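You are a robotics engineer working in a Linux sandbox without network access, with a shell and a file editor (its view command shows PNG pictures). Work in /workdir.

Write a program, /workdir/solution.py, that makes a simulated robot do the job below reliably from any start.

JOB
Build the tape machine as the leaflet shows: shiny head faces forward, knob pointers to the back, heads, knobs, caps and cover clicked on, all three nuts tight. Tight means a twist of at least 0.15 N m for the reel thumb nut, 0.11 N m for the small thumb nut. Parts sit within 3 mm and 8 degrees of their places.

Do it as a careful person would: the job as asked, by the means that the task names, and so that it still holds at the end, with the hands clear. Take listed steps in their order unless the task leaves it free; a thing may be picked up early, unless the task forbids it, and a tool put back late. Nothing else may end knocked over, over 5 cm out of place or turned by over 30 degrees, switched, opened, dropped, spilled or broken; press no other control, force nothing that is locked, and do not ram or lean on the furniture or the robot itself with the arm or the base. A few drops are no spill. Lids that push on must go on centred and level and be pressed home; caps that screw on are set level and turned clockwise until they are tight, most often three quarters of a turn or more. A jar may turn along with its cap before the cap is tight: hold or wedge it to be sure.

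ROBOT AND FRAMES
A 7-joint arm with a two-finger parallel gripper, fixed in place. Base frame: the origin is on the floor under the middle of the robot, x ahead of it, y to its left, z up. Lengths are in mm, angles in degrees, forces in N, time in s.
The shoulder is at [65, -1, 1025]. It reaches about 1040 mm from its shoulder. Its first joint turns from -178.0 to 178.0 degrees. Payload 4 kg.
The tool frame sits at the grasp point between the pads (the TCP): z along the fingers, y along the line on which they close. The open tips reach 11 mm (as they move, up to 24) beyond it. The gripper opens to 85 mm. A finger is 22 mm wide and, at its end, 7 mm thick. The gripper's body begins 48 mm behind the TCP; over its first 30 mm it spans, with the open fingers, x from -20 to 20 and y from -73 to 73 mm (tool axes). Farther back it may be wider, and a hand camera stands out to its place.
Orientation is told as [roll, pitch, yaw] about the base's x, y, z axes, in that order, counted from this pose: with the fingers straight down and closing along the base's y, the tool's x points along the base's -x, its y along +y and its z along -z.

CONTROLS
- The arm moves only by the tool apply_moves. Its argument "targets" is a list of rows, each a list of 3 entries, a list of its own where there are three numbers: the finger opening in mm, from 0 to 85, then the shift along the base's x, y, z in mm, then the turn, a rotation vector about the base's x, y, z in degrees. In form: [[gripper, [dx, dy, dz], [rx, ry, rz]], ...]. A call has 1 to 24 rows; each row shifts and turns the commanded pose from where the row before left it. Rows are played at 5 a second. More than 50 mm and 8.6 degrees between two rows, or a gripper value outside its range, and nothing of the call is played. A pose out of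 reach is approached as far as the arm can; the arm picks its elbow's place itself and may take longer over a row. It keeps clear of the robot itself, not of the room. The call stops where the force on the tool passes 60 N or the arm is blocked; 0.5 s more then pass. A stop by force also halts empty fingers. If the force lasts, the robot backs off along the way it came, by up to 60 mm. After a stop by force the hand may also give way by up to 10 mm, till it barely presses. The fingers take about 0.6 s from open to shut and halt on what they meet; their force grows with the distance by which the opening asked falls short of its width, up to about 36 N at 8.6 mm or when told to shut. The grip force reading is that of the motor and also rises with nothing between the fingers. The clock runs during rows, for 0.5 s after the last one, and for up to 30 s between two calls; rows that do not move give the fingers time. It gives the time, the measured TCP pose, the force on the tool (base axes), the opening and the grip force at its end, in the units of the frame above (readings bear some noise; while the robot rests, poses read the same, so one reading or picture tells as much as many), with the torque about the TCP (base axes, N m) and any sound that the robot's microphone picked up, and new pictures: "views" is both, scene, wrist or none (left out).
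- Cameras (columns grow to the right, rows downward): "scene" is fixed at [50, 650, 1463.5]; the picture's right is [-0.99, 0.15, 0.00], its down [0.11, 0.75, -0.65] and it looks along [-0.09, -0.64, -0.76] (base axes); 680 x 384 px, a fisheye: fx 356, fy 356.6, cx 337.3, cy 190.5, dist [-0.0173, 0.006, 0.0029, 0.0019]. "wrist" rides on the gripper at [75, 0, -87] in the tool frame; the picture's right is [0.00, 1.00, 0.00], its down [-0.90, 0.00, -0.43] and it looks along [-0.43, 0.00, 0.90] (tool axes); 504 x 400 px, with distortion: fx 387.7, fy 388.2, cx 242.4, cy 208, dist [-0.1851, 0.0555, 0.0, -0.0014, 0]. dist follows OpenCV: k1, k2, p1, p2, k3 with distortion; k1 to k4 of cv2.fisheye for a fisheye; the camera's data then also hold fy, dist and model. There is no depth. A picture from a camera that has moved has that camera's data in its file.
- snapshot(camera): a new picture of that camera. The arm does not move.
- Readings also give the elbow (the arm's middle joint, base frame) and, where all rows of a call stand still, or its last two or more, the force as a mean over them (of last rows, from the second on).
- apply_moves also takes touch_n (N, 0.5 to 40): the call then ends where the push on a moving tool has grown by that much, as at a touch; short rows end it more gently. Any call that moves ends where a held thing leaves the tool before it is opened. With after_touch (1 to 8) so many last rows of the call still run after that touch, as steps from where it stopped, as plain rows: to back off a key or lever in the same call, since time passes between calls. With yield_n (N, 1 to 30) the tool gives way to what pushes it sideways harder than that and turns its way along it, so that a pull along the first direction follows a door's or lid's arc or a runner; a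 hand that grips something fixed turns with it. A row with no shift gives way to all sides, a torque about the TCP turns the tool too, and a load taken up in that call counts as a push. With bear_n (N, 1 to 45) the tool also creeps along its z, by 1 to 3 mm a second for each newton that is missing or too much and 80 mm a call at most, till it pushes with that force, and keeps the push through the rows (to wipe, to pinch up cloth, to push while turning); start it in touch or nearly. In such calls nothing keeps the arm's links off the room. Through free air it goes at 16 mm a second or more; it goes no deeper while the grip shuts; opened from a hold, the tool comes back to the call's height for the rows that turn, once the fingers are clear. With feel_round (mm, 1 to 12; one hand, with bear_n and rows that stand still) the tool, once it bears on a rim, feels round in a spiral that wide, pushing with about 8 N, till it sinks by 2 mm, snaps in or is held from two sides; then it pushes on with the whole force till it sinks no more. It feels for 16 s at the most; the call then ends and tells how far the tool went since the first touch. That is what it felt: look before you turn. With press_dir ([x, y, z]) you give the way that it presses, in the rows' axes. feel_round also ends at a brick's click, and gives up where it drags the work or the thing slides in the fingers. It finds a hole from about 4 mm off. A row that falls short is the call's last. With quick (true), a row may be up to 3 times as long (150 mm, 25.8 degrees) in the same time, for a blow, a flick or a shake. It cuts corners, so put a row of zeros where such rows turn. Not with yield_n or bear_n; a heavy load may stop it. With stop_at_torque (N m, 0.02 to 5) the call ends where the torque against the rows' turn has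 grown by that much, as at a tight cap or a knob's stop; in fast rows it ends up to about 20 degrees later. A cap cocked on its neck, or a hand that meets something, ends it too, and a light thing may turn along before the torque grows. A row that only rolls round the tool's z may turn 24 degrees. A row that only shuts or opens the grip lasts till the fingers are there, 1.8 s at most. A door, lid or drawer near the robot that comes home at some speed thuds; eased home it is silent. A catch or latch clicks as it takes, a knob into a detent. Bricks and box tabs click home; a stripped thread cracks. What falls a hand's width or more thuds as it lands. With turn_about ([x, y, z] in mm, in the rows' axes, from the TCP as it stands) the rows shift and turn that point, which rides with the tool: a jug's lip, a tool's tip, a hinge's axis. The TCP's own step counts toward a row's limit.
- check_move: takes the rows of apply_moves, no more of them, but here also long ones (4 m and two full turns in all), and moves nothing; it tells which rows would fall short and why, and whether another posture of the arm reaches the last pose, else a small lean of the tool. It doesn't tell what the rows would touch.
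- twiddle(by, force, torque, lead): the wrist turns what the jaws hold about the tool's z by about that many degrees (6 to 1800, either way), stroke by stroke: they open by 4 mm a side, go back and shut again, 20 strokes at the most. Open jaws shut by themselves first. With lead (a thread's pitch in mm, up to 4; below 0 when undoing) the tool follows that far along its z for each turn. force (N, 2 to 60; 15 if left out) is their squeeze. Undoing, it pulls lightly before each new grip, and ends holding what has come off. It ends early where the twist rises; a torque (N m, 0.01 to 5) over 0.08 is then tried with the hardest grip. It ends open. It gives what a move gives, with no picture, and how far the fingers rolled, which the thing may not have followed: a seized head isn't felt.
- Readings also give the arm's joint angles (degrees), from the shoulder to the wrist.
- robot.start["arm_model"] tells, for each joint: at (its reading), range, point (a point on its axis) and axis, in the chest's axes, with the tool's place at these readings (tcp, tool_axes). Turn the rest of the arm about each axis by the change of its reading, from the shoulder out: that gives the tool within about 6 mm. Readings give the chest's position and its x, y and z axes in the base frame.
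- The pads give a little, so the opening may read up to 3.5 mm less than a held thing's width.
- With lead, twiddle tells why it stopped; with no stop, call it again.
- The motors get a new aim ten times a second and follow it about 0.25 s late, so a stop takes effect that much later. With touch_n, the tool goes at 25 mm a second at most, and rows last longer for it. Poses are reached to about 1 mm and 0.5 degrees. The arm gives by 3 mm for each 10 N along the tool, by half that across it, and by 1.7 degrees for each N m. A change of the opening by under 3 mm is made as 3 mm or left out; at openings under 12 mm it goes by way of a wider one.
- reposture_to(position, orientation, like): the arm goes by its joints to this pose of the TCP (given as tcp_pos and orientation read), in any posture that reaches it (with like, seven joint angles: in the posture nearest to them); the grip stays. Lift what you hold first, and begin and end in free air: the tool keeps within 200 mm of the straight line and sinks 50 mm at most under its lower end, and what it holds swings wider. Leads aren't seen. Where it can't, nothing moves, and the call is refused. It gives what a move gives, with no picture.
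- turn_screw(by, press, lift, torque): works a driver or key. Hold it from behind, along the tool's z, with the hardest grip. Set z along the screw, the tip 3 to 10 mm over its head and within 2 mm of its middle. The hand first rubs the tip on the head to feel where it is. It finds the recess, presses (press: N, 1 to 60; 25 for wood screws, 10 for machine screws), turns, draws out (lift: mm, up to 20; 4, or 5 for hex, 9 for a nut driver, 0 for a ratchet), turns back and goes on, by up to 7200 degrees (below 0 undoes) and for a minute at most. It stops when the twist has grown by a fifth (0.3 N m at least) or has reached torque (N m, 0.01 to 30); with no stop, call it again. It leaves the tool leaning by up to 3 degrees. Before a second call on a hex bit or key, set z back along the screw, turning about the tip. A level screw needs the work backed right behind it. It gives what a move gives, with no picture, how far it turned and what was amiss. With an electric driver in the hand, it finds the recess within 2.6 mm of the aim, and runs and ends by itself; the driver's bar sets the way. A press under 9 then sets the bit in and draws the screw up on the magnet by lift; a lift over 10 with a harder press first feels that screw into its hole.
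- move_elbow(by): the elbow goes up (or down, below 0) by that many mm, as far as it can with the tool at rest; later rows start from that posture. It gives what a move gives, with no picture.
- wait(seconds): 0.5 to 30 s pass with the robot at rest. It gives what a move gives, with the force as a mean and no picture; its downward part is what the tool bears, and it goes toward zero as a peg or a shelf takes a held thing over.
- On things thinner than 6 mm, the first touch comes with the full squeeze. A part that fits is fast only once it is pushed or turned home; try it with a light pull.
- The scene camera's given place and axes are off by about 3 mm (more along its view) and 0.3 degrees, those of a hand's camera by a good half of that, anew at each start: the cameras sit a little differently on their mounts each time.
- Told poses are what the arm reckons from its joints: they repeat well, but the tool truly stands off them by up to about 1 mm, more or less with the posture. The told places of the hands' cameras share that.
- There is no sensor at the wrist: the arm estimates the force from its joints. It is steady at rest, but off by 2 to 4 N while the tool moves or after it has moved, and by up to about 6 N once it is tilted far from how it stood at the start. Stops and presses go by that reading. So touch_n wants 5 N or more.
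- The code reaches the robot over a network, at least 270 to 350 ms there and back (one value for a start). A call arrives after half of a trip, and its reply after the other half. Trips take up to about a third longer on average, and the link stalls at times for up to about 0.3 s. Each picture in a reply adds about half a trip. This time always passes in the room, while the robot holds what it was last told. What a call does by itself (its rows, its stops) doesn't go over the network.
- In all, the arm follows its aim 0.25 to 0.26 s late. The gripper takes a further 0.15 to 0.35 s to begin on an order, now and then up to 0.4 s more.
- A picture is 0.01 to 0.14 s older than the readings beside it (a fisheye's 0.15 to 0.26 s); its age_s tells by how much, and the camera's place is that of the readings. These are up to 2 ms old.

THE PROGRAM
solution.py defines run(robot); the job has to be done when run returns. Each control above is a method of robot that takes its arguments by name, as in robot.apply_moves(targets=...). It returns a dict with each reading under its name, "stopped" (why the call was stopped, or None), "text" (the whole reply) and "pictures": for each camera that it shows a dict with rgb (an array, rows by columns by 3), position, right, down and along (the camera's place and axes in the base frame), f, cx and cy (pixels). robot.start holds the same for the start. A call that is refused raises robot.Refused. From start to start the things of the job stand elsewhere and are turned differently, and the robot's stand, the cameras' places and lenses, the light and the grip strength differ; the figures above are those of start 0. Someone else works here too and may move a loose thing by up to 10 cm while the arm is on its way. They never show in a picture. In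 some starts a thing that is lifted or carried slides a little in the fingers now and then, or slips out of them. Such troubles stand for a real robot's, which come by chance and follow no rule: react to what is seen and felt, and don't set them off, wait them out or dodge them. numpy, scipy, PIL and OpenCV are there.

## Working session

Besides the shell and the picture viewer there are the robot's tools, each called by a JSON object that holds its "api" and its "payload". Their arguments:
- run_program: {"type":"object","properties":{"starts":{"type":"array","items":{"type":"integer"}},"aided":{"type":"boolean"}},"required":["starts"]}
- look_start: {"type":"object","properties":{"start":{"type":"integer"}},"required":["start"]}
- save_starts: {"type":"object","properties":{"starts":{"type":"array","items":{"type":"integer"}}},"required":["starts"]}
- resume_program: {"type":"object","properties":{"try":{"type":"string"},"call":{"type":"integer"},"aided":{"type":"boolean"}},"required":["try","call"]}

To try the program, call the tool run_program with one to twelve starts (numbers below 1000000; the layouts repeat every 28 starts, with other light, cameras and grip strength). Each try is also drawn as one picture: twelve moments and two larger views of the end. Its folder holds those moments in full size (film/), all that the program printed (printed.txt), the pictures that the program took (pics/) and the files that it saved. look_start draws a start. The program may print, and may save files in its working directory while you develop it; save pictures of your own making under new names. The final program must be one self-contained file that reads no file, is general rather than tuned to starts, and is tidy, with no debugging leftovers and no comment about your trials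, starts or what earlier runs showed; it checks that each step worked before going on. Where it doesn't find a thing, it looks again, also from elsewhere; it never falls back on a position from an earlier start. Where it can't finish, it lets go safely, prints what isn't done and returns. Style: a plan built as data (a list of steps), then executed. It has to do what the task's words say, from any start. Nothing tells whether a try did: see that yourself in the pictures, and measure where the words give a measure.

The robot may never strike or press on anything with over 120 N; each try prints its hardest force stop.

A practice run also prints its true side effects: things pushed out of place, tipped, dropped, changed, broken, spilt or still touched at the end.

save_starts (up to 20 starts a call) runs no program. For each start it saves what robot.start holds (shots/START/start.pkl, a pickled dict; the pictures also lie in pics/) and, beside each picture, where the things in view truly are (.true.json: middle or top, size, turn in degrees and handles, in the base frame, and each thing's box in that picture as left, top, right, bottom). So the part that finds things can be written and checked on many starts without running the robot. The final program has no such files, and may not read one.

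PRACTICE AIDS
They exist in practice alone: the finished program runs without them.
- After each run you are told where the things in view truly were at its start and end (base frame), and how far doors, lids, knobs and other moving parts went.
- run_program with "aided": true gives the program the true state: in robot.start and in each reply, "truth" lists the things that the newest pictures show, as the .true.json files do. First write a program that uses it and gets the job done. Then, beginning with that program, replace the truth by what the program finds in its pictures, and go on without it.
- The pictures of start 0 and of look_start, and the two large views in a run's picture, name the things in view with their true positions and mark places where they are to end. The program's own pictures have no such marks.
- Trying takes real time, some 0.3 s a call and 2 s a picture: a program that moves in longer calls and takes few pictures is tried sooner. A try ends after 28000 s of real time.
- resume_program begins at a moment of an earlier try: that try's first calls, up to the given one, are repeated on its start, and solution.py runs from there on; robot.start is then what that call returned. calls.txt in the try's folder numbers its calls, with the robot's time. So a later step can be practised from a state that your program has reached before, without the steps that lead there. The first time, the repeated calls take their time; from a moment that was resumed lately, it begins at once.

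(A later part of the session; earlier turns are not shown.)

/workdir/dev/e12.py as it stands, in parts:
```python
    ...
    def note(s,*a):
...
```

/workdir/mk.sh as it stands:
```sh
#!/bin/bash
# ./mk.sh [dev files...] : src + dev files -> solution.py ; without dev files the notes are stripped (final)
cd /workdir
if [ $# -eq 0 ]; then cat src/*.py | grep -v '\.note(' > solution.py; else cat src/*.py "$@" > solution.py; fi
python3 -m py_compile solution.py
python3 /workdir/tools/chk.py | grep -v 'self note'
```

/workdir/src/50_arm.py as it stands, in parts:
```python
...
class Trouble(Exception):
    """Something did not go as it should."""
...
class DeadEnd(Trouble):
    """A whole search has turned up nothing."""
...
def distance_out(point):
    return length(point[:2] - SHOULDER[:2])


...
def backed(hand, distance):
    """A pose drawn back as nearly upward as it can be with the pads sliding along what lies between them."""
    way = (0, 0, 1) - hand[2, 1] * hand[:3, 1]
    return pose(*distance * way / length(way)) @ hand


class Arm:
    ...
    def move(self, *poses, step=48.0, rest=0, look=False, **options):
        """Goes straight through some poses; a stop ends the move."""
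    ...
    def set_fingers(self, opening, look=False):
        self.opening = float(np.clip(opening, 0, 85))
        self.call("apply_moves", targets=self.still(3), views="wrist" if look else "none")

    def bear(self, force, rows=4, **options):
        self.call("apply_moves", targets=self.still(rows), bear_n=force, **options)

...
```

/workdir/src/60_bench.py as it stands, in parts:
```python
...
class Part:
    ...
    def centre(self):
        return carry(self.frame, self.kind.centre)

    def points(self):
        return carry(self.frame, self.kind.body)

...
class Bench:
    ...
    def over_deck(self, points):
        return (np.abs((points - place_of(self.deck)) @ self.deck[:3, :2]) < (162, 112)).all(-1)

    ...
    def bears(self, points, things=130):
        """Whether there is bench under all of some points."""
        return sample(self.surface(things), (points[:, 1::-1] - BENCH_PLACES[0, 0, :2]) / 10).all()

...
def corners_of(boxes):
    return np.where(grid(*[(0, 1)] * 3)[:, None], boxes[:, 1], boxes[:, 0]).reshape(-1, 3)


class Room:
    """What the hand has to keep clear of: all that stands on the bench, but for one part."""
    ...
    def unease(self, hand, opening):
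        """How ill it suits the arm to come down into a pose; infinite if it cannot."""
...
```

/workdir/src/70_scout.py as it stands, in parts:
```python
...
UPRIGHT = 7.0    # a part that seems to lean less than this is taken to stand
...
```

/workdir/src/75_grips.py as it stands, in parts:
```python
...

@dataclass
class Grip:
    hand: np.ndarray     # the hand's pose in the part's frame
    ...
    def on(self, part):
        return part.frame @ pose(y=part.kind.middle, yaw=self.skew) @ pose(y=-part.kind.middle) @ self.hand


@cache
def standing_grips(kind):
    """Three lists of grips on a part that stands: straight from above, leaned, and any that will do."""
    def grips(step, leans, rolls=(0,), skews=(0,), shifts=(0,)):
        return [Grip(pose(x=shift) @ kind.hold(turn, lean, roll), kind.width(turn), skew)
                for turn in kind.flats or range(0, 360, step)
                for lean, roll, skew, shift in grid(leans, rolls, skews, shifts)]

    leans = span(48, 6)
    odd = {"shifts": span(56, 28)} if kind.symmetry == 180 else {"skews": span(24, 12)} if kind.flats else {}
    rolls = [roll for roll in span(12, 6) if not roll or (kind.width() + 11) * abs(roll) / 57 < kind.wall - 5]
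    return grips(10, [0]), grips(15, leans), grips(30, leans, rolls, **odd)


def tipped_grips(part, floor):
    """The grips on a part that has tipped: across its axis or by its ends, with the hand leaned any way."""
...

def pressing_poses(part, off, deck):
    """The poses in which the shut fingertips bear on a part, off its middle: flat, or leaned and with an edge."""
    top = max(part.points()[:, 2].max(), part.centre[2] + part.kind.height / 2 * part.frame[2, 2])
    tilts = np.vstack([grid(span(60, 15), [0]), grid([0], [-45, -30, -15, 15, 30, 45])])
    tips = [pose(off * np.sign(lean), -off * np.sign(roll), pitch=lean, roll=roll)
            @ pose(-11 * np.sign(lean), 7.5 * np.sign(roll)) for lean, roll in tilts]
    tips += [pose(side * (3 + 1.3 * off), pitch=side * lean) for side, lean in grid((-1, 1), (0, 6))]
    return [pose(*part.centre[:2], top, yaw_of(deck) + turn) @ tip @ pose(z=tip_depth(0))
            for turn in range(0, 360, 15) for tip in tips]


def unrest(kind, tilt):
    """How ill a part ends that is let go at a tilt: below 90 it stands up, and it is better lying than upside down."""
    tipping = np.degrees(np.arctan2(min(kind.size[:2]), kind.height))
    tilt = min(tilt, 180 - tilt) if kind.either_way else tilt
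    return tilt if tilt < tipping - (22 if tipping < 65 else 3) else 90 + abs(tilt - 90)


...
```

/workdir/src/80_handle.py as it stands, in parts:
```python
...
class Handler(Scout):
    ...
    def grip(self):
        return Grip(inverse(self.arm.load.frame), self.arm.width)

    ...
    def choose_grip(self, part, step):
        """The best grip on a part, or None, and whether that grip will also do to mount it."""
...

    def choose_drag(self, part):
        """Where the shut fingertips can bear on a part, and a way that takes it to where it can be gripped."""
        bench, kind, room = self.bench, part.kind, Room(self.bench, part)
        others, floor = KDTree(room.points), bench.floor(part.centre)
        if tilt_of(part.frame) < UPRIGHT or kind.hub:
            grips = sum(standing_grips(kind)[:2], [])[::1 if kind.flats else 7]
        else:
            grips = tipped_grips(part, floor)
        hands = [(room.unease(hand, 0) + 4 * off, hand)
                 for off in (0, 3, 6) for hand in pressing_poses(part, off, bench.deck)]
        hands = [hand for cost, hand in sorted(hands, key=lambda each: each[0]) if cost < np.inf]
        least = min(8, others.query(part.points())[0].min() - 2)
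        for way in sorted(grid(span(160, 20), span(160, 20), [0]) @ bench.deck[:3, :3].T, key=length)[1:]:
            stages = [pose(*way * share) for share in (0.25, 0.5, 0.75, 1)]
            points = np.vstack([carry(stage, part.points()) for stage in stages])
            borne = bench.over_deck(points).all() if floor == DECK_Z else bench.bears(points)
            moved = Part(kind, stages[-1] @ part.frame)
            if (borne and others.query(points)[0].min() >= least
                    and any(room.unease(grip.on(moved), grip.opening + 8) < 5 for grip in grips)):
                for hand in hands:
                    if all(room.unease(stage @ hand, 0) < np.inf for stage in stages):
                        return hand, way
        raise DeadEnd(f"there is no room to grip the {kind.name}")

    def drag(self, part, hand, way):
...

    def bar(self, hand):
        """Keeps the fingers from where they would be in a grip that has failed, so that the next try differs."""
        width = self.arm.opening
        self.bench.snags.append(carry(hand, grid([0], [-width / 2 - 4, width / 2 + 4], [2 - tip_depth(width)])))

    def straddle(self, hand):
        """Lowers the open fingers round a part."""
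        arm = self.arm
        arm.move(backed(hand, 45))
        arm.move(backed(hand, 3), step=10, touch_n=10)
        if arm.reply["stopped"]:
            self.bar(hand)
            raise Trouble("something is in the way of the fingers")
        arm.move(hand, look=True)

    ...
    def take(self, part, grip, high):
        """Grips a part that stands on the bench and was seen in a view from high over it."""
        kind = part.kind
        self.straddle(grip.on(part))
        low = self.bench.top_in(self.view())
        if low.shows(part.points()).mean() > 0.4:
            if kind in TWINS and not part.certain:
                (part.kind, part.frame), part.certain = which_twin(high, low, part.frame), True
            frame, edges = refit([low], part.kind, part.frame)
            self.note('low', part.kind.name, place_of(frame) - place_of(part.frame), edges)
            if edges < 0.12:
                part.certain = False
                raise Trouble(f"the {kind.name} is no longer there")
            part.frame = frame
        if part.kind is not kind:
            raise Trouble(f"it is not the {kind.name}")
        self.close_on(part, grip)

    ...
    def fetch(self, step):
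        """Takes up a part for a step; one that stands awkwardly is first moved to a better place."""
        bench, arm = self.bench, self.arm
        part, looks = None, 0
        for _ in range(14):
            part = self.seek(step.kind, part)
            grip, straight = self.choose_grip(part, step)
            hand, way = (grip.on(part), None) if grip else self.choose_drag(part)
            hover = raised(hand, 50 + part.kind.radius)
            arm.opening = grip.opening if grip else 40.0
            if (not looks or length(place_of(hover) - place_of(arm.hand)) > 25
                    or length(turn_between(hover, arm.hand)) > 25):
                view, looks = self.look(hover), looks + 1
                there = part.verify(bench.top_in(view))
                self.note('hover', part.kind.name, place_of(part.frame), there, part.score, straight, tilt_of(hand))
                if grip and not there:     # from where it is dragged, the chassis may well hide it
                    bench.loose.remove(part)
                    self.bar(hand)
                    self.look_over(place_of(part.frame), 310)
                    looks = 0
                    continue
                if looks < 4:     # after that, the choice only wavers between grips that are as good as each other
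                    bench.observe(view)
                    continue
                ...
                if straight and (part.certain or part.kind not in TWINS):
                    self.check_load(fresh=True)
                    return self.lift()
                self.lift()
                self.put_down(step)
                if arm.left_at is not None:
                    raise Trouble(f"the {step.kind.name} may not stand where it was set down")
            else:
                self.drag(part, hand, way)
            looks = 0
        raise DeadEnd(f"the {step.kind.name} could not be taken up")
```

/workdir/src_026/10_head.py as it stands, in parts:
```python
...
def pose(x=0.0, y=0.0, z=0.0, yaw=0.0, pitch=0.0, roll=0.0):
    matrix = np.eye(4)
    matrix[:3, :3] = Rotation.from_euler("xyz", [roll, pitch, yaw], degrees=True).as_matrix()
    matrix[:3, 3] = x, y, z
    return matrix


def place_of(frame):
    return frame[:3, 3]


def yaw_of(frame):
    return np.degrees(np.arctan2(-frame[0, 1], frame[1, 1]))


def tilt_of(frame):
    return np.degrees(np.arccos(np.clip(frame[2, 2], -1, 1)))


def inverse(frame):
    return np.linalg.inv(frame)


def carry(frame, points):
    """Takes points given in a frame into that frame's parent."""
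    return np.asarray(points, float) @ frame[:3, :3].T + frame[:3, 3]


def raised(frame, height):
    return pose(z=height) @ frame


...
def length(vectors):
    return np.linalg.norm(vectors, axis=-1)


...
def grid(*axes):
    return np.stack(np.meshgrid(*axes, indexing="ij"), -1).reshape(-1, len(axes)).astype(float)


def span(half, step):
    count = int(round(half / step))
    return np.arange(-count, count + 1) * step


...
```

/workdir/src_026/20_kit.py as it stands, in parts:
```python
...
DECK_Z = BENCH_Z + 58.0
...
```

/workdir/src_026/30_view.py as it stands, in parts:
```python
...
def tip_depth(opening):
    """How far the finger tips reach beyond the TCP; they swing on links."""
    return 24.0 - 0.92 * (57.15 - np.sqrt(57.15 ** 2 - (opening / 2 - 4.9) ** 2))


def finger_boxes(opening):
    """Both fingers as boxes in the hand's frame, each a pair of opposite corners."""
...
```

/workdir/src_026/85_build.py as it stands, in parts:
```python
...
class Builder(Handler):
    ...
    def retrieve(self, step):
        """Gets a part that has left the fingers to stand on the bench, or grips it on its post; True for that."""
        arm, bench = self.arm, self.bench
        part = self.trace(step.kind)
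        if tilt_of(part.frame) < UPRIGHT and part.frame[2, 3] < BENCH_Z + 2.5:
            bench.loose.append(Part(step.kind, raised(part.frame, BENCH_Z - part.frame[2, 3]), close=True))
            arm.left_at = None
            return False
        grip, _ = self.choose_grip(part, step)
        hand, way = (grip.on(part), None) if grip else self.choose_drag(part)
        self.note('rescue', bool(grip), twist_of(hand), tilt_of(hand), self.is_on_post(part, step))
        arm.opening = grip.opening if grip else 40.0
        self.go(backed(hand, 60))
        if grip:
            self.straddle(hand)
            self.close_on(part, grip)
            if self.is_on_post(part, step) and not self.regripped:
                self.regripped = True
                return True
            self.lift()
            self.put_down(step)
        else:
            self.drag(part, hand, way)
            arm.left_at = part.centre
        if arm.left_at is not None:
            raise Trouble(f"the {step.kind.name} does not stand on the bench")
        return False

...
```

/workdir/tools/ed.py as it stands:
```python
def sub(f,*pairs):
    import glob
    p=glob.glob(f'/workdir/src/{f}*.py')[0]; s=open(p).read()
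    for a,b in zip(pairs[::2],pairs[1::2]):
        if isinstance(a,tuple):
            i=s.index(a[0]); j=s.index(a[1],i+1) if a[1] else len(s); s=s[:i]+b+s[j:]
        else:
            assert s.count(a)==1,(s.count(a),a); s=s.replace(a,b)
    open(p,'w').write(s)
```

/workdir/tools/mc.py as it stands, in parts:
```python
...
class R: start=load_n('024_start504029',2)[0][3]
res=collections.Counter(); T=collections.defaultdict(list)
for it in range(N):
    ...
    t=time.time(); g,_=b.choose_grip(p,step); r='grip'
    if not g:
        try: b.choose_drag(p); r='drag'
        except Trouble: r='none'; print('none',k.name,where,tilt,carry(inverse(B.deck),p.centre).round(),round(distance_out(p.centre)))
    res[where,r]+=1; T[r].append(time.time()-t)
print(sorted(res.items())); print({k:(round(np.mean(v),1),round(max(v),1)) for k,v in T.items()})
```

View /workdir/v/a.png

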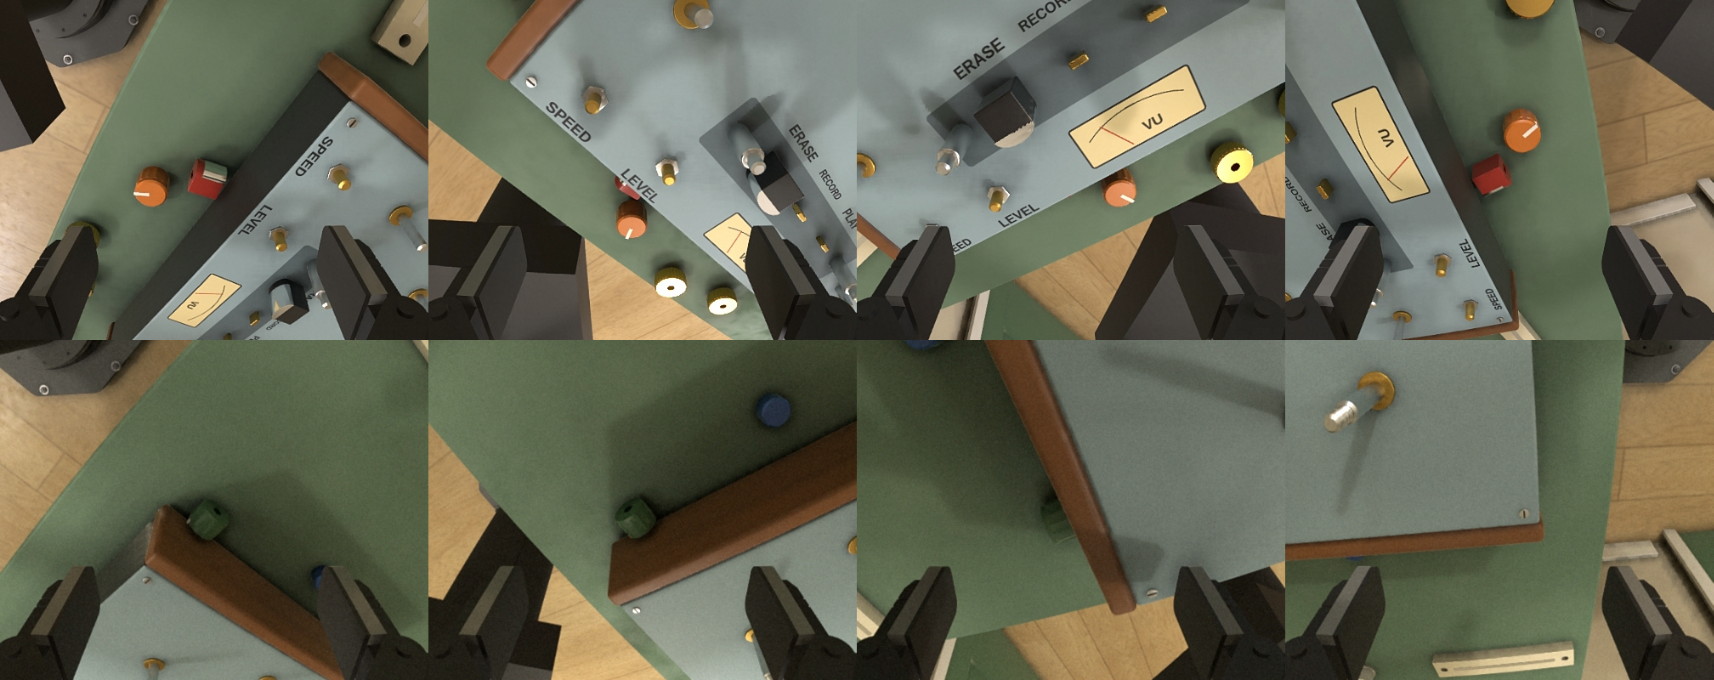

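```bash
cd /workdir && cp -r src src_028 && python3 - <<'E'
exec(open('/workdir/tools/ed.py').read())
sub('75',
('def pressing_poses(part, off, deck):','def unrest(kind, tilt):'),
'''def shoving_poses(part, heading, floor):
    """The poses in which the shut fingertips stand behind a part, each with how far they are off its line."""
    line = pose(*part.centre[:2], floor + 3, heading)
    behind = carry(inverse(line), part.points())[:, 0].min() - RUN_UP - 8
    for lean, turn in grid((0, -6, 6, -15, 15, -30, 30), range(0, 360, 90)):
        hand = pose(roll=lean) @ pose(z=tip_depth(0), yaw=turn)
        lowest = carry(hand, corners_of(finger_boxes(0)))[:, 2].min()
        for aside in span(12 if turn % 180 else 4, 4):
            yield line @ pose(behind, aside, -lowest) @ hand, abs(aside)


''',
'''@dataclass
class Grip:''','''RUN_UP = 10.0    # how far the fingertips go before they meet a part that they shove


@dataclass
class Grip:''')
sub('80',
('    def choose_drag(self, part):','    def bar(self, hand):'),
'''    def choose_shove(self, part):
        """Where the shut fingertips can get behind a part, and a way that takes it to where it can be gripped."""
        bench, kind, room, crowded = self.bench, part.kind, Room(self.bench, part), Room(self.bench)
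        others, floor = KDTree(room.points), bench.floor(part.centre)
        least = min(8, others.query(part.points())[0].min() - 2)
        if tilt_of(part.frame) < UPRIGHT or kind.hub:
            grips = sum(standing_grips(kind)[:2], [])[::1 if kind.flats else 7]
        else:
            grips = tipped_grips(part, floor)
        shoves = []
        for heading in yaw_of(bench.deck) + np.arange(0, 360, 15):
            ahead = pose(yaw=heading)[:3, 0]
            hands = [(crowded.unease(hand, 0) + 1.5 * off, hand) for hand, off in shoving_poses(part, heading, floor)]
            hands = [(cost, hand) for cost, hand in sorted(hands, key=lambda each: each[0])[:12] if cost < np.inf]
            for far in range(15, 340, 15):
                moved, way = Part(kind, pose(*far * ahead) @ part.frame), (far + RUN_UP) * ahead
                hands = [(cost, hand) for cost, hand in hands if room.unease(pose(*way) @ hand, 0) < np.inf]
                beyond = moved.points() + 10 * ahead
                borne = bench.over_deck(beyond).all() if floor == DECK_Z else bench.bears(beyond)
                if not (hands and borne and others.query(moved.points())[0].min() >= least):
                    break
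                if any(room.unease(grip.on(moved), grip.opening + 8) < 5 for grip in grips):
                    shoves.append((hands[0][0] + far / 15, hands[0][1], way))
                    break
        if not shoves:
            raise DeadEnd(f"there is no room to grip the {kind.name}")
        return min(shoves, key=lambda shove: shove[0])[1:]

    def shove(self, part, hand, way):
        arm = self.arm
        arm.set_fingers(0)
        self.lower(hand)
        arm.move(pose(*way) @ hand, step=5, touch_n=10)
        self.note('shoved', way, place_of(arm.hand) - place_of(hand), part.centre)
        part.frame = pose(*way * (1 - RUN_UP / length(way))) @ part.frame
        arm.move(backed(pose(*-4 * way / length(way)) @ arm.hand, 45))

''',
'''    def straddle(self, hand):
        """Lowers the open fingers round a part."""''','''    def lower(self, hand):
        """Lowers the fingers round a part or beside it."""''',
'self.straddle(grip.on(part))','self.lower(grip.on(part))',
'self.choose_drag(part)','self.choose_shove(part)',
'self.drag(part, hand, way)','self.shove(part, hand, way)',
'from where it is dragged,','from where it is shoved,')
sub('85','self.choose_drag(part)','self.choose_shove(part)','self.drag(part, hand, way)','self.shove(part, hand, way)','self.straddle(hand)','self.lower(hand)')
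E
sed -i 's/try: b.choose_drag(p); r=.drag./try: h,w=b.choose_shove(p); r="shove"; FAR.append((round(length(w)),round(tilt_of(h)),round(abs(np.cross(w\/length(w),carry(h,(0,0,-24))-p.centre)[2]))))/; s/^res=collections/FAR=[]; res=collections/' tools/mc.py; echo 'print(sorted(FAR))' >> tools/mc.py
(timeout 570 python3 tools/mc.py 1 200 > /tmp/mc1.txt 2>&1 &) ; timeout 570 python3 tools/mc.py 2 200 > /tmp/mc2.txt 2>&1; sleep 5; cat /tmp/mc1.txt /tmp/mc2.txt
```

```text
none roller cap deck 90 [-49. -68.   9.] 488
none small thumb nut deck 180 [ 66. -73.   7.] 614
none roller cap wall 0 [-119. -123.  -52.] 477
none reel thumb nut deck 90 [ 89. -36.  13.] 492
none playback head part 180 [  73. -136.  -48.] 323
none roller cap wall 90 [-30. 127. -49.] 662
[((np.str_('deck'), 'grip'), 40), ((np.str_('deck'), 'none'), 3), ((np.str_('deck'), 'shove'), 10), ((np.str_('part'), 'grip'), 49), ((np.str_('part'), 'none'), 1), ((np.str_('part'), 'shove'), 11), ((np.str_('wall'), 'grip'), 49), ((np.str_('wall'), 'none'), 2), ((np.str_('wall'), 'shove'), 29)]
{'grip': (np.float64(0.3), 2.3), 'shove': (np.float64(6.4), 20.4), 'none': (np.float64(5.8), 10.2)}
[(25, 0, 0), (25, 0, 0), (25, 0, 0), (25, 0, 0), (25, 0, 0), (25, 0, 0), (25, 0, 0), (25, 0, 0), (25, 0, 0), (25, 0, 0), (25, 0, 4), (25, 6, 0), (25, 6, 0), (25, 6, 12), (25, 15, 0), (25, 15, 12), (25, 30, 0), (25, 30, 0), (25, 30, 0), (40, 0, 0), (40, 0, 12), (40, 15, 0), (40, 15, 0), (40, 15, 0), (40, 15, 4), (40, 30, 0), (40, 30, 0), (40, 30, 4), (40, 30, 8), (55, 6, 8), (55, 15, 0), (55, 15, 0), (55, 15, 4), (55, 30, 0), (55, 30, 0), (70, 15, 0), (70, 30, 0), (85, 15, 0), (85, 15, 0), (85, 30, 0), (100, 6, 4), (100, 15, 0), (100, 15, 0), (115, 15, 0), (130, 15, 0), (130, 15, 0), (160, 15, 0), (160, 15, 4), (190, 15, 0), (250, 6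, 4)]
none small thumb nut deck 180 [-81. -65.   6.] 505
none roller cap wall 90 [-174.   70.  -49.] 668
none speed knob wall 90 [-45. 126. -47.] 287
none record head part 0 [  57. -138.  -48.] 390
none roller cap deck 180 [107. -58.   6.] 365
none guide roller wall 90 [ 133. -129.  -47.] 744
none record head wall 0 [-159. -125.  -48.] 707
none erase head wall 90 [-173.   88.  -49.] 681
none guide roller deck 90 [-22. -75.  12.] 624
none reel thumb nut wall 90 [-79. 128. -45.] 682
none reel thumb nut wall 0 [-116.  128.  -51.] 264
none roller cap part 0 [-52. 138. -52.] 654
none small thumb nut deck 90 [-29. -77.  11.] 627
[((np.str_('deck'), 'grip'), 56), ((np.str_('deck'), 'none'), 4), ((np.str_('deck'), 'shove'), 5), ((np.str_('part'), 'grip'), 40), ((np.str_('part'), 'none'), 2), ((np.str_('part'), 'shove'), 9), ((np.str_('wall'), 'grip'), 39), ((np.str_('wall'), 'none'), 7), ((np.str_('wall'), 'shove'), 32)]
{'grip': (np.float64(0.3), 2.6), 'shove': (np.float64(6.4), 25.1), 'none': (np.float64(4.1), 12.4)}
[(25, 0, 0), (25, 0, 0), (25, 0, 0), (25, 0, 0), (25, 0, 0), (25, 0, 0), (25, 0, 0), (25, 0, 8), (25, 0, 12), (25, 6, 0), (25, 6, 4), (25, 30, 0), (25, 30, 0), (25, 30, 0), (25, 30, 0), (25, 30, 0), (40, 0, 0), (40, 0, 0), (40, 15, 0), (40, 30, 0), (55, 0, 0), (55, 6, 4), (55, 15, 0), (55, 15, 0), (55, 30, 0), (70, 0, 0), (70, 6, 4), (70, 15, 0), (70, 15, 0), (70, 15, 12), (85, 15, 0), (85, 15, 0), (85, 15, 0), (85, 15, 0), (85, 15, 0), (85, 15, 0), (100, 6, 0), (100, 6, 4), (100, 6, 4), (100, 15, 0), (100, 15, 0), (100, 30, 0), (115, 15, 0), (130, 30, 0), (145, 6, 0), (160, 6, 8)]
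```

```bash
cd /workdir && python3 - <<'E'
exec(open('/workdir/tools/ed.py').read())
sub('75',
('def shoving_poses(part, heading, floor):','def unrest(kind, tilt):'),
'''def shoving_poses(part, heading, floor):
    """The poses in which the shut fingertips stand behind a part, each with how far they are off its line."""
    line = pose(*part.centre[:2], floor + 3, heading)
    rear = carry(inverse(line), part.points())[:, 0].min()
    for lean, turn in grid((0, -6, 6, -15, 15, -30, 30), range(0, 360, 90)):
        hand = pose(roll=lean) @ pose(z=tip_depth(0), yaw=turn)
        lowest = carry(hand, corners_of(finger_boxes(0)))[:, 2].min()
        for behind, aside in grid((11, 18), span(12, 4)) if turn % 180 else grid([15], span(4, 4)):
            yield line @ pose(rear - behind, aside, -lowest) @ hand, abs(aside)


''',
'RUN_UP = 10.0    # how far','RUN_UP = 7.0     # about how far')
sub('80',
'''                if any(room.unease(grip.on(moved), grip.opening + 8) < 5 for grip in grips):
                    shoves.append((hands[0][0] + far / 15, hands[0][1], way))
                    break
''','''                free = any(room.unease(grip.on(moved), grip.opening + 8) < 5 for grip in grips)
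                # Where no one shove will do, one that changes things is the next best.
                shoves.append((hands[0][0] + (far / 15 if free else 60 + self.chance.uniform(0, 30)), hands[0][1], way))
                if free:
                    break
''')
s=open('tools/mc.py').read()
i=s.index("    if not g:"); j=s.index("    res[where,r]")
s=s[:i]+'''    n=0; c0=carry(inverse(B.deck),p.centre).round()
    while not g:
        n+=1
        try:
            if n>6: raise Trouble()
            B.loose.append(p); h,w=b.choose_shove(p); B.loose.pop(); r='shove%d'%n
            p.frame=pose(*w*(1-RUN_UP/length(w)))@p.frame; g,_=b.choose_grip(p,step)
        except Trouble: r='none'; print('none',n,k.name,where,tilt,c0,round(distance_out(p.centre)),flush=True); break
'''+s[j:].replace('print(sorted(FAR))','')
open('tools/mc.py','w').write(s.replace('res[where,r]','res[str(where),r]'))
E
(timeout 1500 python3 tools/mc.py 1 200 > /tmp/mc1.txt 2>&1 &) ; timeout 1500 python3 tools/mc.py 2 200 > /tmp/mc2.txt 2>&1; sleep 5; cat /tmp/mc1.txt /tmp/mc2.txt
```

```text
Still running in the background as job /tmp/bash_jobs.1000/cd465f23c3f2 (pid 6138).
```

```bash
cat /tmp/mc1.txt /tmp/mc2.txt
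```

```text
none 2 record head part 180 [487. -33. -48.] 625
none 2 guide roller deck 90 [-80. -56.  12.] 397
none 2 roller cap deck 90 [-49. -68.   9.] 490
none 7 guide roller wall 90 [177.  64. -47.] 539
none 1 small thumb nut deck 180 [ 66. -73.   7.] 614
none 2 roller cap wall 0 [-119. -123.  -52.] 471
none 2 small thumb nut deck 180 [-81. -65.   6.] 501
none 3 roller cap wall 90 [-174.   70.  -49.] 705
none 2 speed knob wall 90 [-45. 126. -47.] 272
none 1 record head part 0 [  57. -138.  -48.] 390
none 2 roller cap deck 180 [107. -58.   6.] 379
none 1 guide roller wall 90 [ 133. -129.  -47.] 744
none 1 record head wall 0 [-159. -125.  -48.] 707
none 4 guide roller deck 90 [-22. -75.  12.] 615
none 2 reel thumb nut wall 90 [-79. 128. -45.] 703
none 1 reel thumb nut wall 0 [-116.  128.  -51.] 264
none 2 roller cap part 0 [-52. 138. -52.] 651
none 3 small thumb nut deck 90 [-29. -77.  11.] 600
[(('deck', 'grip'), 56), (('deck', 'none'), 4), (('deck', 'shove1'), 5), (('part', 'grip'), 40), (('part', 'none'), 2), (('part', 'shove1'), 9), (('wall', 'grip'), 39), (('wall', 'none'), 6), (('wall', 'shove1'), 28), (('wall', 'shove2'), 2), (('wall', 'shove3'), 3)]
{'grip': (np.float64(0.3), 2.7), 'shove1': (np.float64(9.6), 35.3), 'shove3': (np.float64(13.2), 25.5), 'shove2': (np.float64(9.7), 13.0), 'none': (np.float64(17.0), 59.7)}
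```

```bash
cd /workdir && pkill -f mc.py; python3 - <<'E'
exec(open('/workdir/tools/ed.py').read())
sub('75',
'''RUN_UP = 7.0     # about how far the fingertips go before they meet a part that they shove


''','',
'''@cache
def standing_grips''','''@dataclass
class Shove:
    """A way to shift a part with shut fingertips."""
    hand: np.ndarray     # where the hand begins
    way: np.ndarray
    on_top: bool         # whether the tips bear on the part and drag it, rather than stand behind it


@cache
def standing_grips''',
('def shoving_poses(part, heading, floor):','def unrest(kind, tilt):'),
'''def poses_behind(part, heading, floor):
    """The poses in which the shut fingertips stand behind a part, each with how far they are off its line."""
    line = pose(*part.centre[:2], floor + 3, heading)
    points = carry(inverse(line), part.points())
    for lean, turn in grid((0, -6, 6, -15, 15, -30, 30), range(0, 360, 90)):
        hand = pose(roll=lean) @ pose(z=tip_depth(0), yaw=turn)
        corners = carry(hand, corners_of(finger_boxes(0)))
        lowest = corners[:, 2].min()
        front = corners[corners[:, 2] - lowest < points[:, 2].max(), 0].max()
        for aside in span(12 if turn % 180 else 4, 4):
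            yield line @ pose(points[:, 0].min() - front - 3, aside, -lowest) @ hand, abs(aside)


def poses_on_top(part):
    """The poses in which they bear on it, each with how far off its middle; leaned, they do so with an edge."""
    top = max(part.points()[:, 2].max(), part.centre[2] + part.kind.height / 2 * part.frame[2, 2])
    tilts = np.vstack([grid(span(60, 15), [0]), grid([0], [-45, -30, -15, 15, 30, 45])])
    return [(pose(*part.centre[:2], top, yaw) @ pose(off * np.sign(lean), -off * np.sign(roll), pitch=lean, roll=roll)
             @ pose(-11 * np.sign(lean), 7.5 * np.sign(roll), tip_depth(0)), off)
            for yaw, off in grid(range(0, 360, 15), (0, 3, 6)) for lean, roll in tilts]


''')
sub('80',
('    def choose_shove(self, part):','    def bar(self, hand):'),
'''    def choose_shove(self, part):
        """A shove that takes a part to where it can be gripped: from behind if there is room, or else from on top."""
        bench, kind, room = self.bench, part.kind, Room(self.bench, part)
        others, floor = KDTree(room.points), bench.floor(part.centre)
        least = min(8, others.query(part.points())[0].min() - 2)
        headings = yaw_of(bench.deck) + np.arange(0, 360, 15)
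        if tilt_of(part.frame) < UPRIGHT or kind.hub:
            grips = sum(standing_grips(kind)[:2], [])[::1 if kind.flats else 7]
        else:
            grips = tipped_grips(part, floor)

        def easiest(poses):
            return sorted(((room.unease(hand, 0) + 1.5 * off, hand) for hand, off in poses), key=lambda each: each[0])

        def along(heading, hands, on_top):
            """The shortest shove on a heading that frees the part, with its cost, as a list; empty if none does."""
            ahead, hands = pose(yaw=heading)[:3, 0], [(cost, hand) for cost, hand in hands[:12] if cost < np.inf]
            for far in range(15, 340, 15):
                moved, way = Part(kind, pose(*far * ahead) @ part.frame), (far + 5) * ahead
                hands = [(cost, hand) for cost, hand in hands if room.unease(pose(*way) @ hand, 0) < np.inf]
                beyond = moved.points() + 10 * ahead
                borne = bench.over_deck(beyond).all() if floor == DECK_Z else bench.bears(beyond)
                if not (hands and borne and others.query(moved.points())[0].min() >= least):
                    break
                if any(room.unease(grip.on(moved), grip.opening + 8) < 5 for grip in grips):
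                    return [(hands[0][0] + far / 15, Shove(hands[0][1], way, on_top))]
            return []

        shoves = sum((along(heading, easiest(poses_behind(part, heading, floor)), False) for heading in headings), [])
        if not shoves:
            hands = easiest(poses_on_top(part))
            shoves = sum((along(heading, hands, True) for heading in headings), [])
        if not shoves:
            raise DeadEnd(f"there is no room to grip the {kind.name}")
        return min(shoves, key=lambda each: each[0])[1]

    def shove(self, part, shove):
        arm, back = self.arm, -4 * shove.way / length(shove.way)
        arm.set_fingers(0)
        self.lower(shove.hand)
        if shove.on_top:
            arm.bear(8, press_dir=[0, 0, -1])
            arm.move(pose(*shove.way) @ arm.hand, step=5, bear_n=8, press_dir=[0, 0, -1])
        else:
            arm.move(pose(*shove.way) @ shove.hand, step=5, touch_n=10)
        self.note('shoved', shove.on_top, shove.way, place_of(arm.hand) - place_of(shove.hand), part.centre)
        part.frame = pose(*shove.way + back) @ part.frame
        arm.move(backed(pose(*back) @ arm.hand, 45))

''',
'''            hand, way = (grip.on(part), None) if grip else self.choose_shove(part)
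            hover = raised(hand, 50 + part.kind.radius)
            arm.opening = grip.opening if grip else 40.0
''','''            shove = None if grip else self.choose_shove(part)
            hand, arm.opening = (grip.on(part), grip.opening) if grip else (shove.hand, 40.0)
            hover = raised(hand, 50 + part.kind.radius)
''',
'self.shove(part, hand, way)','self.shove(part, shove)')
sub('85',
'''        hand, way = (grip.on(part), None) if grip else self.choose_shove(part)
''','''        shove = None if grip else self.choose_shove(part)
        hand, arm.opening = (grip.on(part), grip.opening) if grip else (shove.hand, 40.0)
''',
'''        arm.opening = grip.opening if grip else 40.0
''','','self.shove(part, hand, way)','self.shove(part, shove)')
s=open('tools/mc.py').read()
s=s.replace("B.loose.append(p); h,w=b.choose_shove(p); B.loose.pop(); r='shove%d'%n","sh=b.choose_shove(p); w=sh.way; r='%s%d'%('top' if sh.on_top else 'shove',n)").replace('RUN_UP','4')
open('tools/mc.py','w').write(s)
E
./mk.sh dev/rec.py dev/e12.py; awk 'length>120' src/*.py
(timeout 560 python3 tools/mc.py 1 200 > /tmp/mc1.txt 2>&1 &) ; timeout 560 python3 tools/mc.py 2 200 > /tmp/mc2.txt 2>&1; sleep 10; cat /tmp/mc1.txt /tmp/mc2.txt
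```

```text
NO ATTR A __dict__ 2131
none 7 level knob part 90 [-75. 155. -47.] 441
none 7 guide roller deck 90 [-80. -56.  12.] 402
none 1 guide roller wall 90 [ 133. -129.  -47.] 744
none 1 record head wall 0 [-159. -125.  -48.] 707
none 1 roller cap part 0 [-52. 138. -52.] 654
[(('deck', 'grip'), 56), (('deck', 'shove1'), 4), (('deck', 'shove2'), 1), (('deck', 'top1'), 4), (('part', 'grip'), 40), (('part', 'none'), 1), (('part', 'shove1'), 9), (('part', 'top1'), 1), (('wall', 'grip'), 39), (('wall', 'none'), 2), (('wall', 'shove1'), 30), (('wall', 'shove2'), 2), (('wall', 'top1'), 5)]
{'grip': (np.float64(0.3), 2.6), 'shove1': (np.float64(6.2), 23.8), 'shove2': (np.float64(10.9), 18.7), 'top1': (np.float64(9.2), 24.3), 'none': (np.float64(1.3), 2.4)}
```

```bash
cd /workdir; pkill -f mc.py; ls; cat mk.sh; wc -l src/*; diff -r src src_025 | head -400
```

```text
__pycache__
dev
mk.sh
pics
runs
shots
solution.py
solution_025.py
src
src_017
src_024
src_025
src_026
src_028
start0
tools
v
#!/bin/bash
# ./mk.sh [dev files...] : src + dev files -> solution.py ; without dev files the notes are stripped (final)
cd /workdir
if [ $# -eq 0 ]; then cat src/*.py | grep -v '\.note(' > solution.py; else cat src/*.py "$@" > solution.py; fi
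python3 -m py_compile solution.py
python3 /workdir/tools/chk.py | grep -v 'self note'
  214 src/10_head.py
  218 src/20_kit.py
  301 src/30_view.py
  118 src/40_fallen.py
  215 src/50_arm.py
  221 src/60_bench.py
  229 src/70_scout.py
  101 src/75_grips.py
  245 src/80_handle.py
  199 src/85_build.py
 2061 total
diff -r src/50_arm.py src_025/50_arm.py
18,23d17
<     weight = 1     # how much patience it uses up
< 
< 
< class DeadEnd(Trouble):
<     """A whole search has turned up nothing."""
<     weight = 3
diff -r src/60_bench.py src_025/60_bench.py
149c149
<                  if not self.over_deck(place) and self.bears(place[None]) and abs(bearing(place)) < 120]
---
>                  if not self.over_deck(place) and self.bears(place[None])]
diff -r src/70_scout.py src_025/70_scout.py
120c120
<         raise DeadEnd("the chassis is nowhere to be seen")
---
>         raise Trouble("the chassis is nowhere to be seen")
178c178
<         raise DeadEnd(f"no {kind.name} is to be seen standing on the bench")
---
>         raise Trouble(f"no {kind.name} is to be seen standing on the bench")
221c221
<             raise DeadEnd(f"the {kind.name} is nowhere to be seen")
---
>             raise Trouble(f"the {kind.name} is nowhere to be seen")
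diff -r src/75_grips.py src_025/75_grips.py
19,26d18
< @dataclass
< class Shove:
<     """A way to shift a part with shut fingertips."""
<     hand: np.ndarray     # where the hand begins
<     way: np.ndarray
<     on_top: bool         # whether the tips bear on the part and drag it, rather than stand behind it
< 
< 
66,80c58,59
< def poses_behind(part, heading, floor):
<     """The poses in which the shut fingertips stand behind a part, each with how far they are off its line."""
<     line = pose(*part.centre[:2], floor + 3, heading)
<     points = carry(inverse(line), part.points())
<     for lean, turn in grid((0, -6, 6, -15, 15, -30, 30), range(0, 360, 90)):
<         hand = pose(roll=lean) @ pose(z=tip_depth(0), yaw=turn)
<         corners = carry(hand, corners_of(finger_boxes(0)))
<         lowest = corners[:, 2].min()
<         front = corners[corners[:, 2] - lowest < points[:, 2].max(), 0].max()
<         for aside in span(12 if turn % 180 else 4, 4):
<             yield line @ pose(points[:, 0].min() - front - 3, aside, -lowest) @ hand, abs(aside)
< 
< 
< def poses_on_top(part):
<     """The poses in which they bear on it, each with how far off its middle; leaned, they do so with an edge."""
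---
> def pressing_poses(part, off):
>     """The poses in which the shut fingertips bear on a part; leaned, they do so with an edge, off its middle."""
83,85c62,64
<     return [(pose(*part.centre[:2], top, yaw) @ pose(off * np.sign(lean), -off * np.sign(roll), pitch=lean, roll=roll)
<              @ pose(-11 * np.sign(lean), 7.5 * np.sign(roll), tip_depth(0)), off)
<             for yaw, off in grid(range(0, 360, 15), (0, 3, 6)) for lean, roll in tilts]
---
>     return [pose(*part.centre[:2], top, yaw) @ pose(off * np.sign(lean), -off * np.sign(roll), pitch=lean, roll=roll)
>             @ pose(-11 * np.sign(lean), 7.5 * np.sign(roll), tip_depth(0))
>             for yaw in span(165, 15) for lean, roll in tilts]
diff -r src/80_handle.py src_025/80_handle.py
48,49c48,49
<     def choose_shove(self, part):
<         """A shove that takes a part to where it can be gripped: from behind if there is room, or else from on top."""
---
>     def choose_drag(self, part):
>         """Where the shut fingertips can bear on a part, and a way that takes it to where it can be gripped."""
52,53d51
<         least = min(8, others.query(part.points())[0].min() - 2)
<         headings = yaw_of(bench.deck) + np.arange(0, 360, 15)
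57a56,69
>         hands = [(room.unease(hand, 0) + off, hand) for off in (0, 3, 6) for hand in pressing_poses(part, off)]
>         hands = [hand for cost, hand in sorted(hands, key=lambda each: each[0]) if cost < np.inf]
>         least = min(8, others.query(part.points())[0].min() - 2)
>         for way in sorted(grid(span(160, 20), span(160, 20), [0]) @ bench.deck[:3, :3].T, key=length)[1:]:
>             stages = [pose(*way * share) for share in (0.25, 0.5, 0.75, 1)]
>             points = np.vstack([carry(stage, part.points()) for stage in stages])
>             borne = bench.over_deck(points).all() if floor == DECK_Z else bench.bears(points)
>             moved = Part(kind, stages[-1] @ part.frame)
>             if (borne and others.query(points)[0].min() >= least
>                     and any(room.unease(grip.on(moved), grip.opening + 8) < 5 for grip in grips)):
>                 for hand in hands:
>                     if all(room.unease(stage @ hand, 0) < np.inf for stage in stages):
>                         return hand, way
>         raise Trouble(f"there is no room to grip the {kind.name}")
59,85c71,72
<         def easiest(poses):
<             return sorted(((room.unease(hand, 0) + 1.5 * off, hand) for hand, off in poses), key=lambda each: each[0])
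< 
<         def along(heading, hands, on_top):
<             """The shortest shove on a heading that frees the part, with its cost, as a list; empty if none does."""
<             ahead, hands = pose(yaw=heading)[:3, 0], [(cost, hand) for cost, hand in hands[:12] if cost < np.inf]
<             for far in range(15, 340, 15):
<                 moved, way = Part(kind, pose(*far * ahead) @ part.frame), (far + 5) * ahead
<                 hands = [(cost, hand) for cost, hand in hands if room.unease(pose(*way) @ hand, 0) < np.inf]
<                 beyond = moved.points() + 10 * ahead
<                 borne = bench.over_deck(beyond).all() if floor == DECK_Z else bench.bears(beyond)
<                 if not (hands and borne and others.query(moved.points())[0].min() >= least):
<                     break
<                 if any(room.unease(grip.on(moved), grip.opening + 8) < 5 for grip in grips):
<                     return [(hands[0][0] + far / 15, Shove(hands[0][1], way, on_top))]
<             return []
< 
<         shoves = sum((along(heading, easiest(poses_behind(part, heading, floor)), False) for heading in headings), [])
<         if not shoves:
<             hands = easiest(poses_on_top(part))
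<             shoves = sum((along(heading, hands, True) for heading in headings), [])
<         if not shoves:
<             raise DeadEnd(f"there is no room to grip the {kind.name}")
<         return min(shoves, key=lambda each: each[0])[1]
< 
<     def shove(self, part, shove):
<         arm, back = self.arm, -4 * shove.way / length(shove.way)
---
>     def drag(self, part, hand, way):
>         arm = self.arm
87,95c74,78
<         self.lower(shove.hand)
<         if shove.on_top:
<             arm.bear(8, press_dir=[0, 0, -1])
<             arm.move(pose(*shove.way) @ arm.hand, step=5, bear_n=8, press_dir=[0, 0, -1])
<         else:
<             arm.move(pose(*shove.way) @ shove.hand, step=5, touch_n=10)
<         self.note('shoved', shove.on_top, shove.way, place_of(arm.hand) - place_of(shove.hand), part.centre)
<         part.frame = pose(*shove.way + back) @ part.frame
<         arm.move(backed(pose(*back) @ arm.hand, 45))
---
>         arm.move(raised(hand, 30), raised(hand, 10))
>         arm.touch_down(raised(hand, -3))
>         arm.move(pose(*way) @ arm.hand, step=5, bear_n=8, press_dir=[0, 0, -1])
>         part.frame = pose(*way) @ part.frame
>         arm.move(raised(arm.hand, 45))
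102,103c85,86
<     def lower(self, hand):
<         """Lowers the fingers round a part or beside it."""
---
>     def straddle(self, hand):
>         """Lowers the open fingers round a part."""
155c138
<         self.lower(grip.on(part))
---
>         self.straddle(grip.on(part))
212c195
<         part, looks = None, 0
---
>         part = view = None
216,217c199
<             shove = None if grip else self.choose_shove(part)
<             hand, arm.opening = (grip.on(part), grip.opening) if grip else (shove.hand, 40.0)
---
>             hand, way = (grip.on(part), None) if grip else self.choose_drag(part)
219c201,202
<             if (not looks or length(place_of(hover) - place_of(arm.hand)) > 25
---
>             arm.opening = grip.opening if grip else 40.0
>             if (view is None or length(place_of(hover) - place_of(arm.hand)) > 25
221c204
<                 view, looks = self.look(hover), looks + 1
---
>                 view = self.look(hover)
224c207
<                 if grip and not there:     # from where it is shoved, the chassis may well hide it
---
>                 if not there:
228,230c211
<                     looks = 0
<                     continue
<                 if looks < 4:     # after that, the choice only wavers between grips that are as good as each other
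---
>                 else:
232c213
<                     continue
---
>                 continue
243,245c224,226
<                 self.shove(part, shove)
<             looks = 0
<         raise DeadEnd(f"the {step.kind.name} could not be taken up")
---
>                 self.drag(part, hand, way)
>             view = None
>         raise Trouble(f"the {step.kind.name} could not be taken up")
diff -r src/85_build.py src_025/85_build.py
5c5
< PATIENCE = 16    # for the troubles of one step
---
> ATTEMPTS = 14
27,28c27
<         shove = None if grip else self.choose_shove(part)
<         hand, arm.opening = (grip.on(part), grip.opening) if grip else (shove.hand, 40.0)
---
>         hand, way = (grip.on(part), None) if grip else self.choose_drag(part)
29a29
>         arm.opening = grip.opening if grip else 40.0
32c32
<             self.lower(hand)
---
>             self.straddle(hand)
40c40
<             self.shove(part, shove)
---
>             self.drag(part, hand, way)
159,161c159,160
<         """Tries something till it works; when patience runs out, the last trouble is passed on."""
<         spent = 0
<         while True:
---
>         """Tries something till it works; the last trouble is passed on."""
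>         for attempt in range(ATTEMPTS):
163c162
<                 if spent:
---
>                 if attempt:
168,169c167
<                 spent += trouble.weight
<                 if spent >= PATIENCE:
---
>                 if attempt == ATTEMPTS - 1:
```

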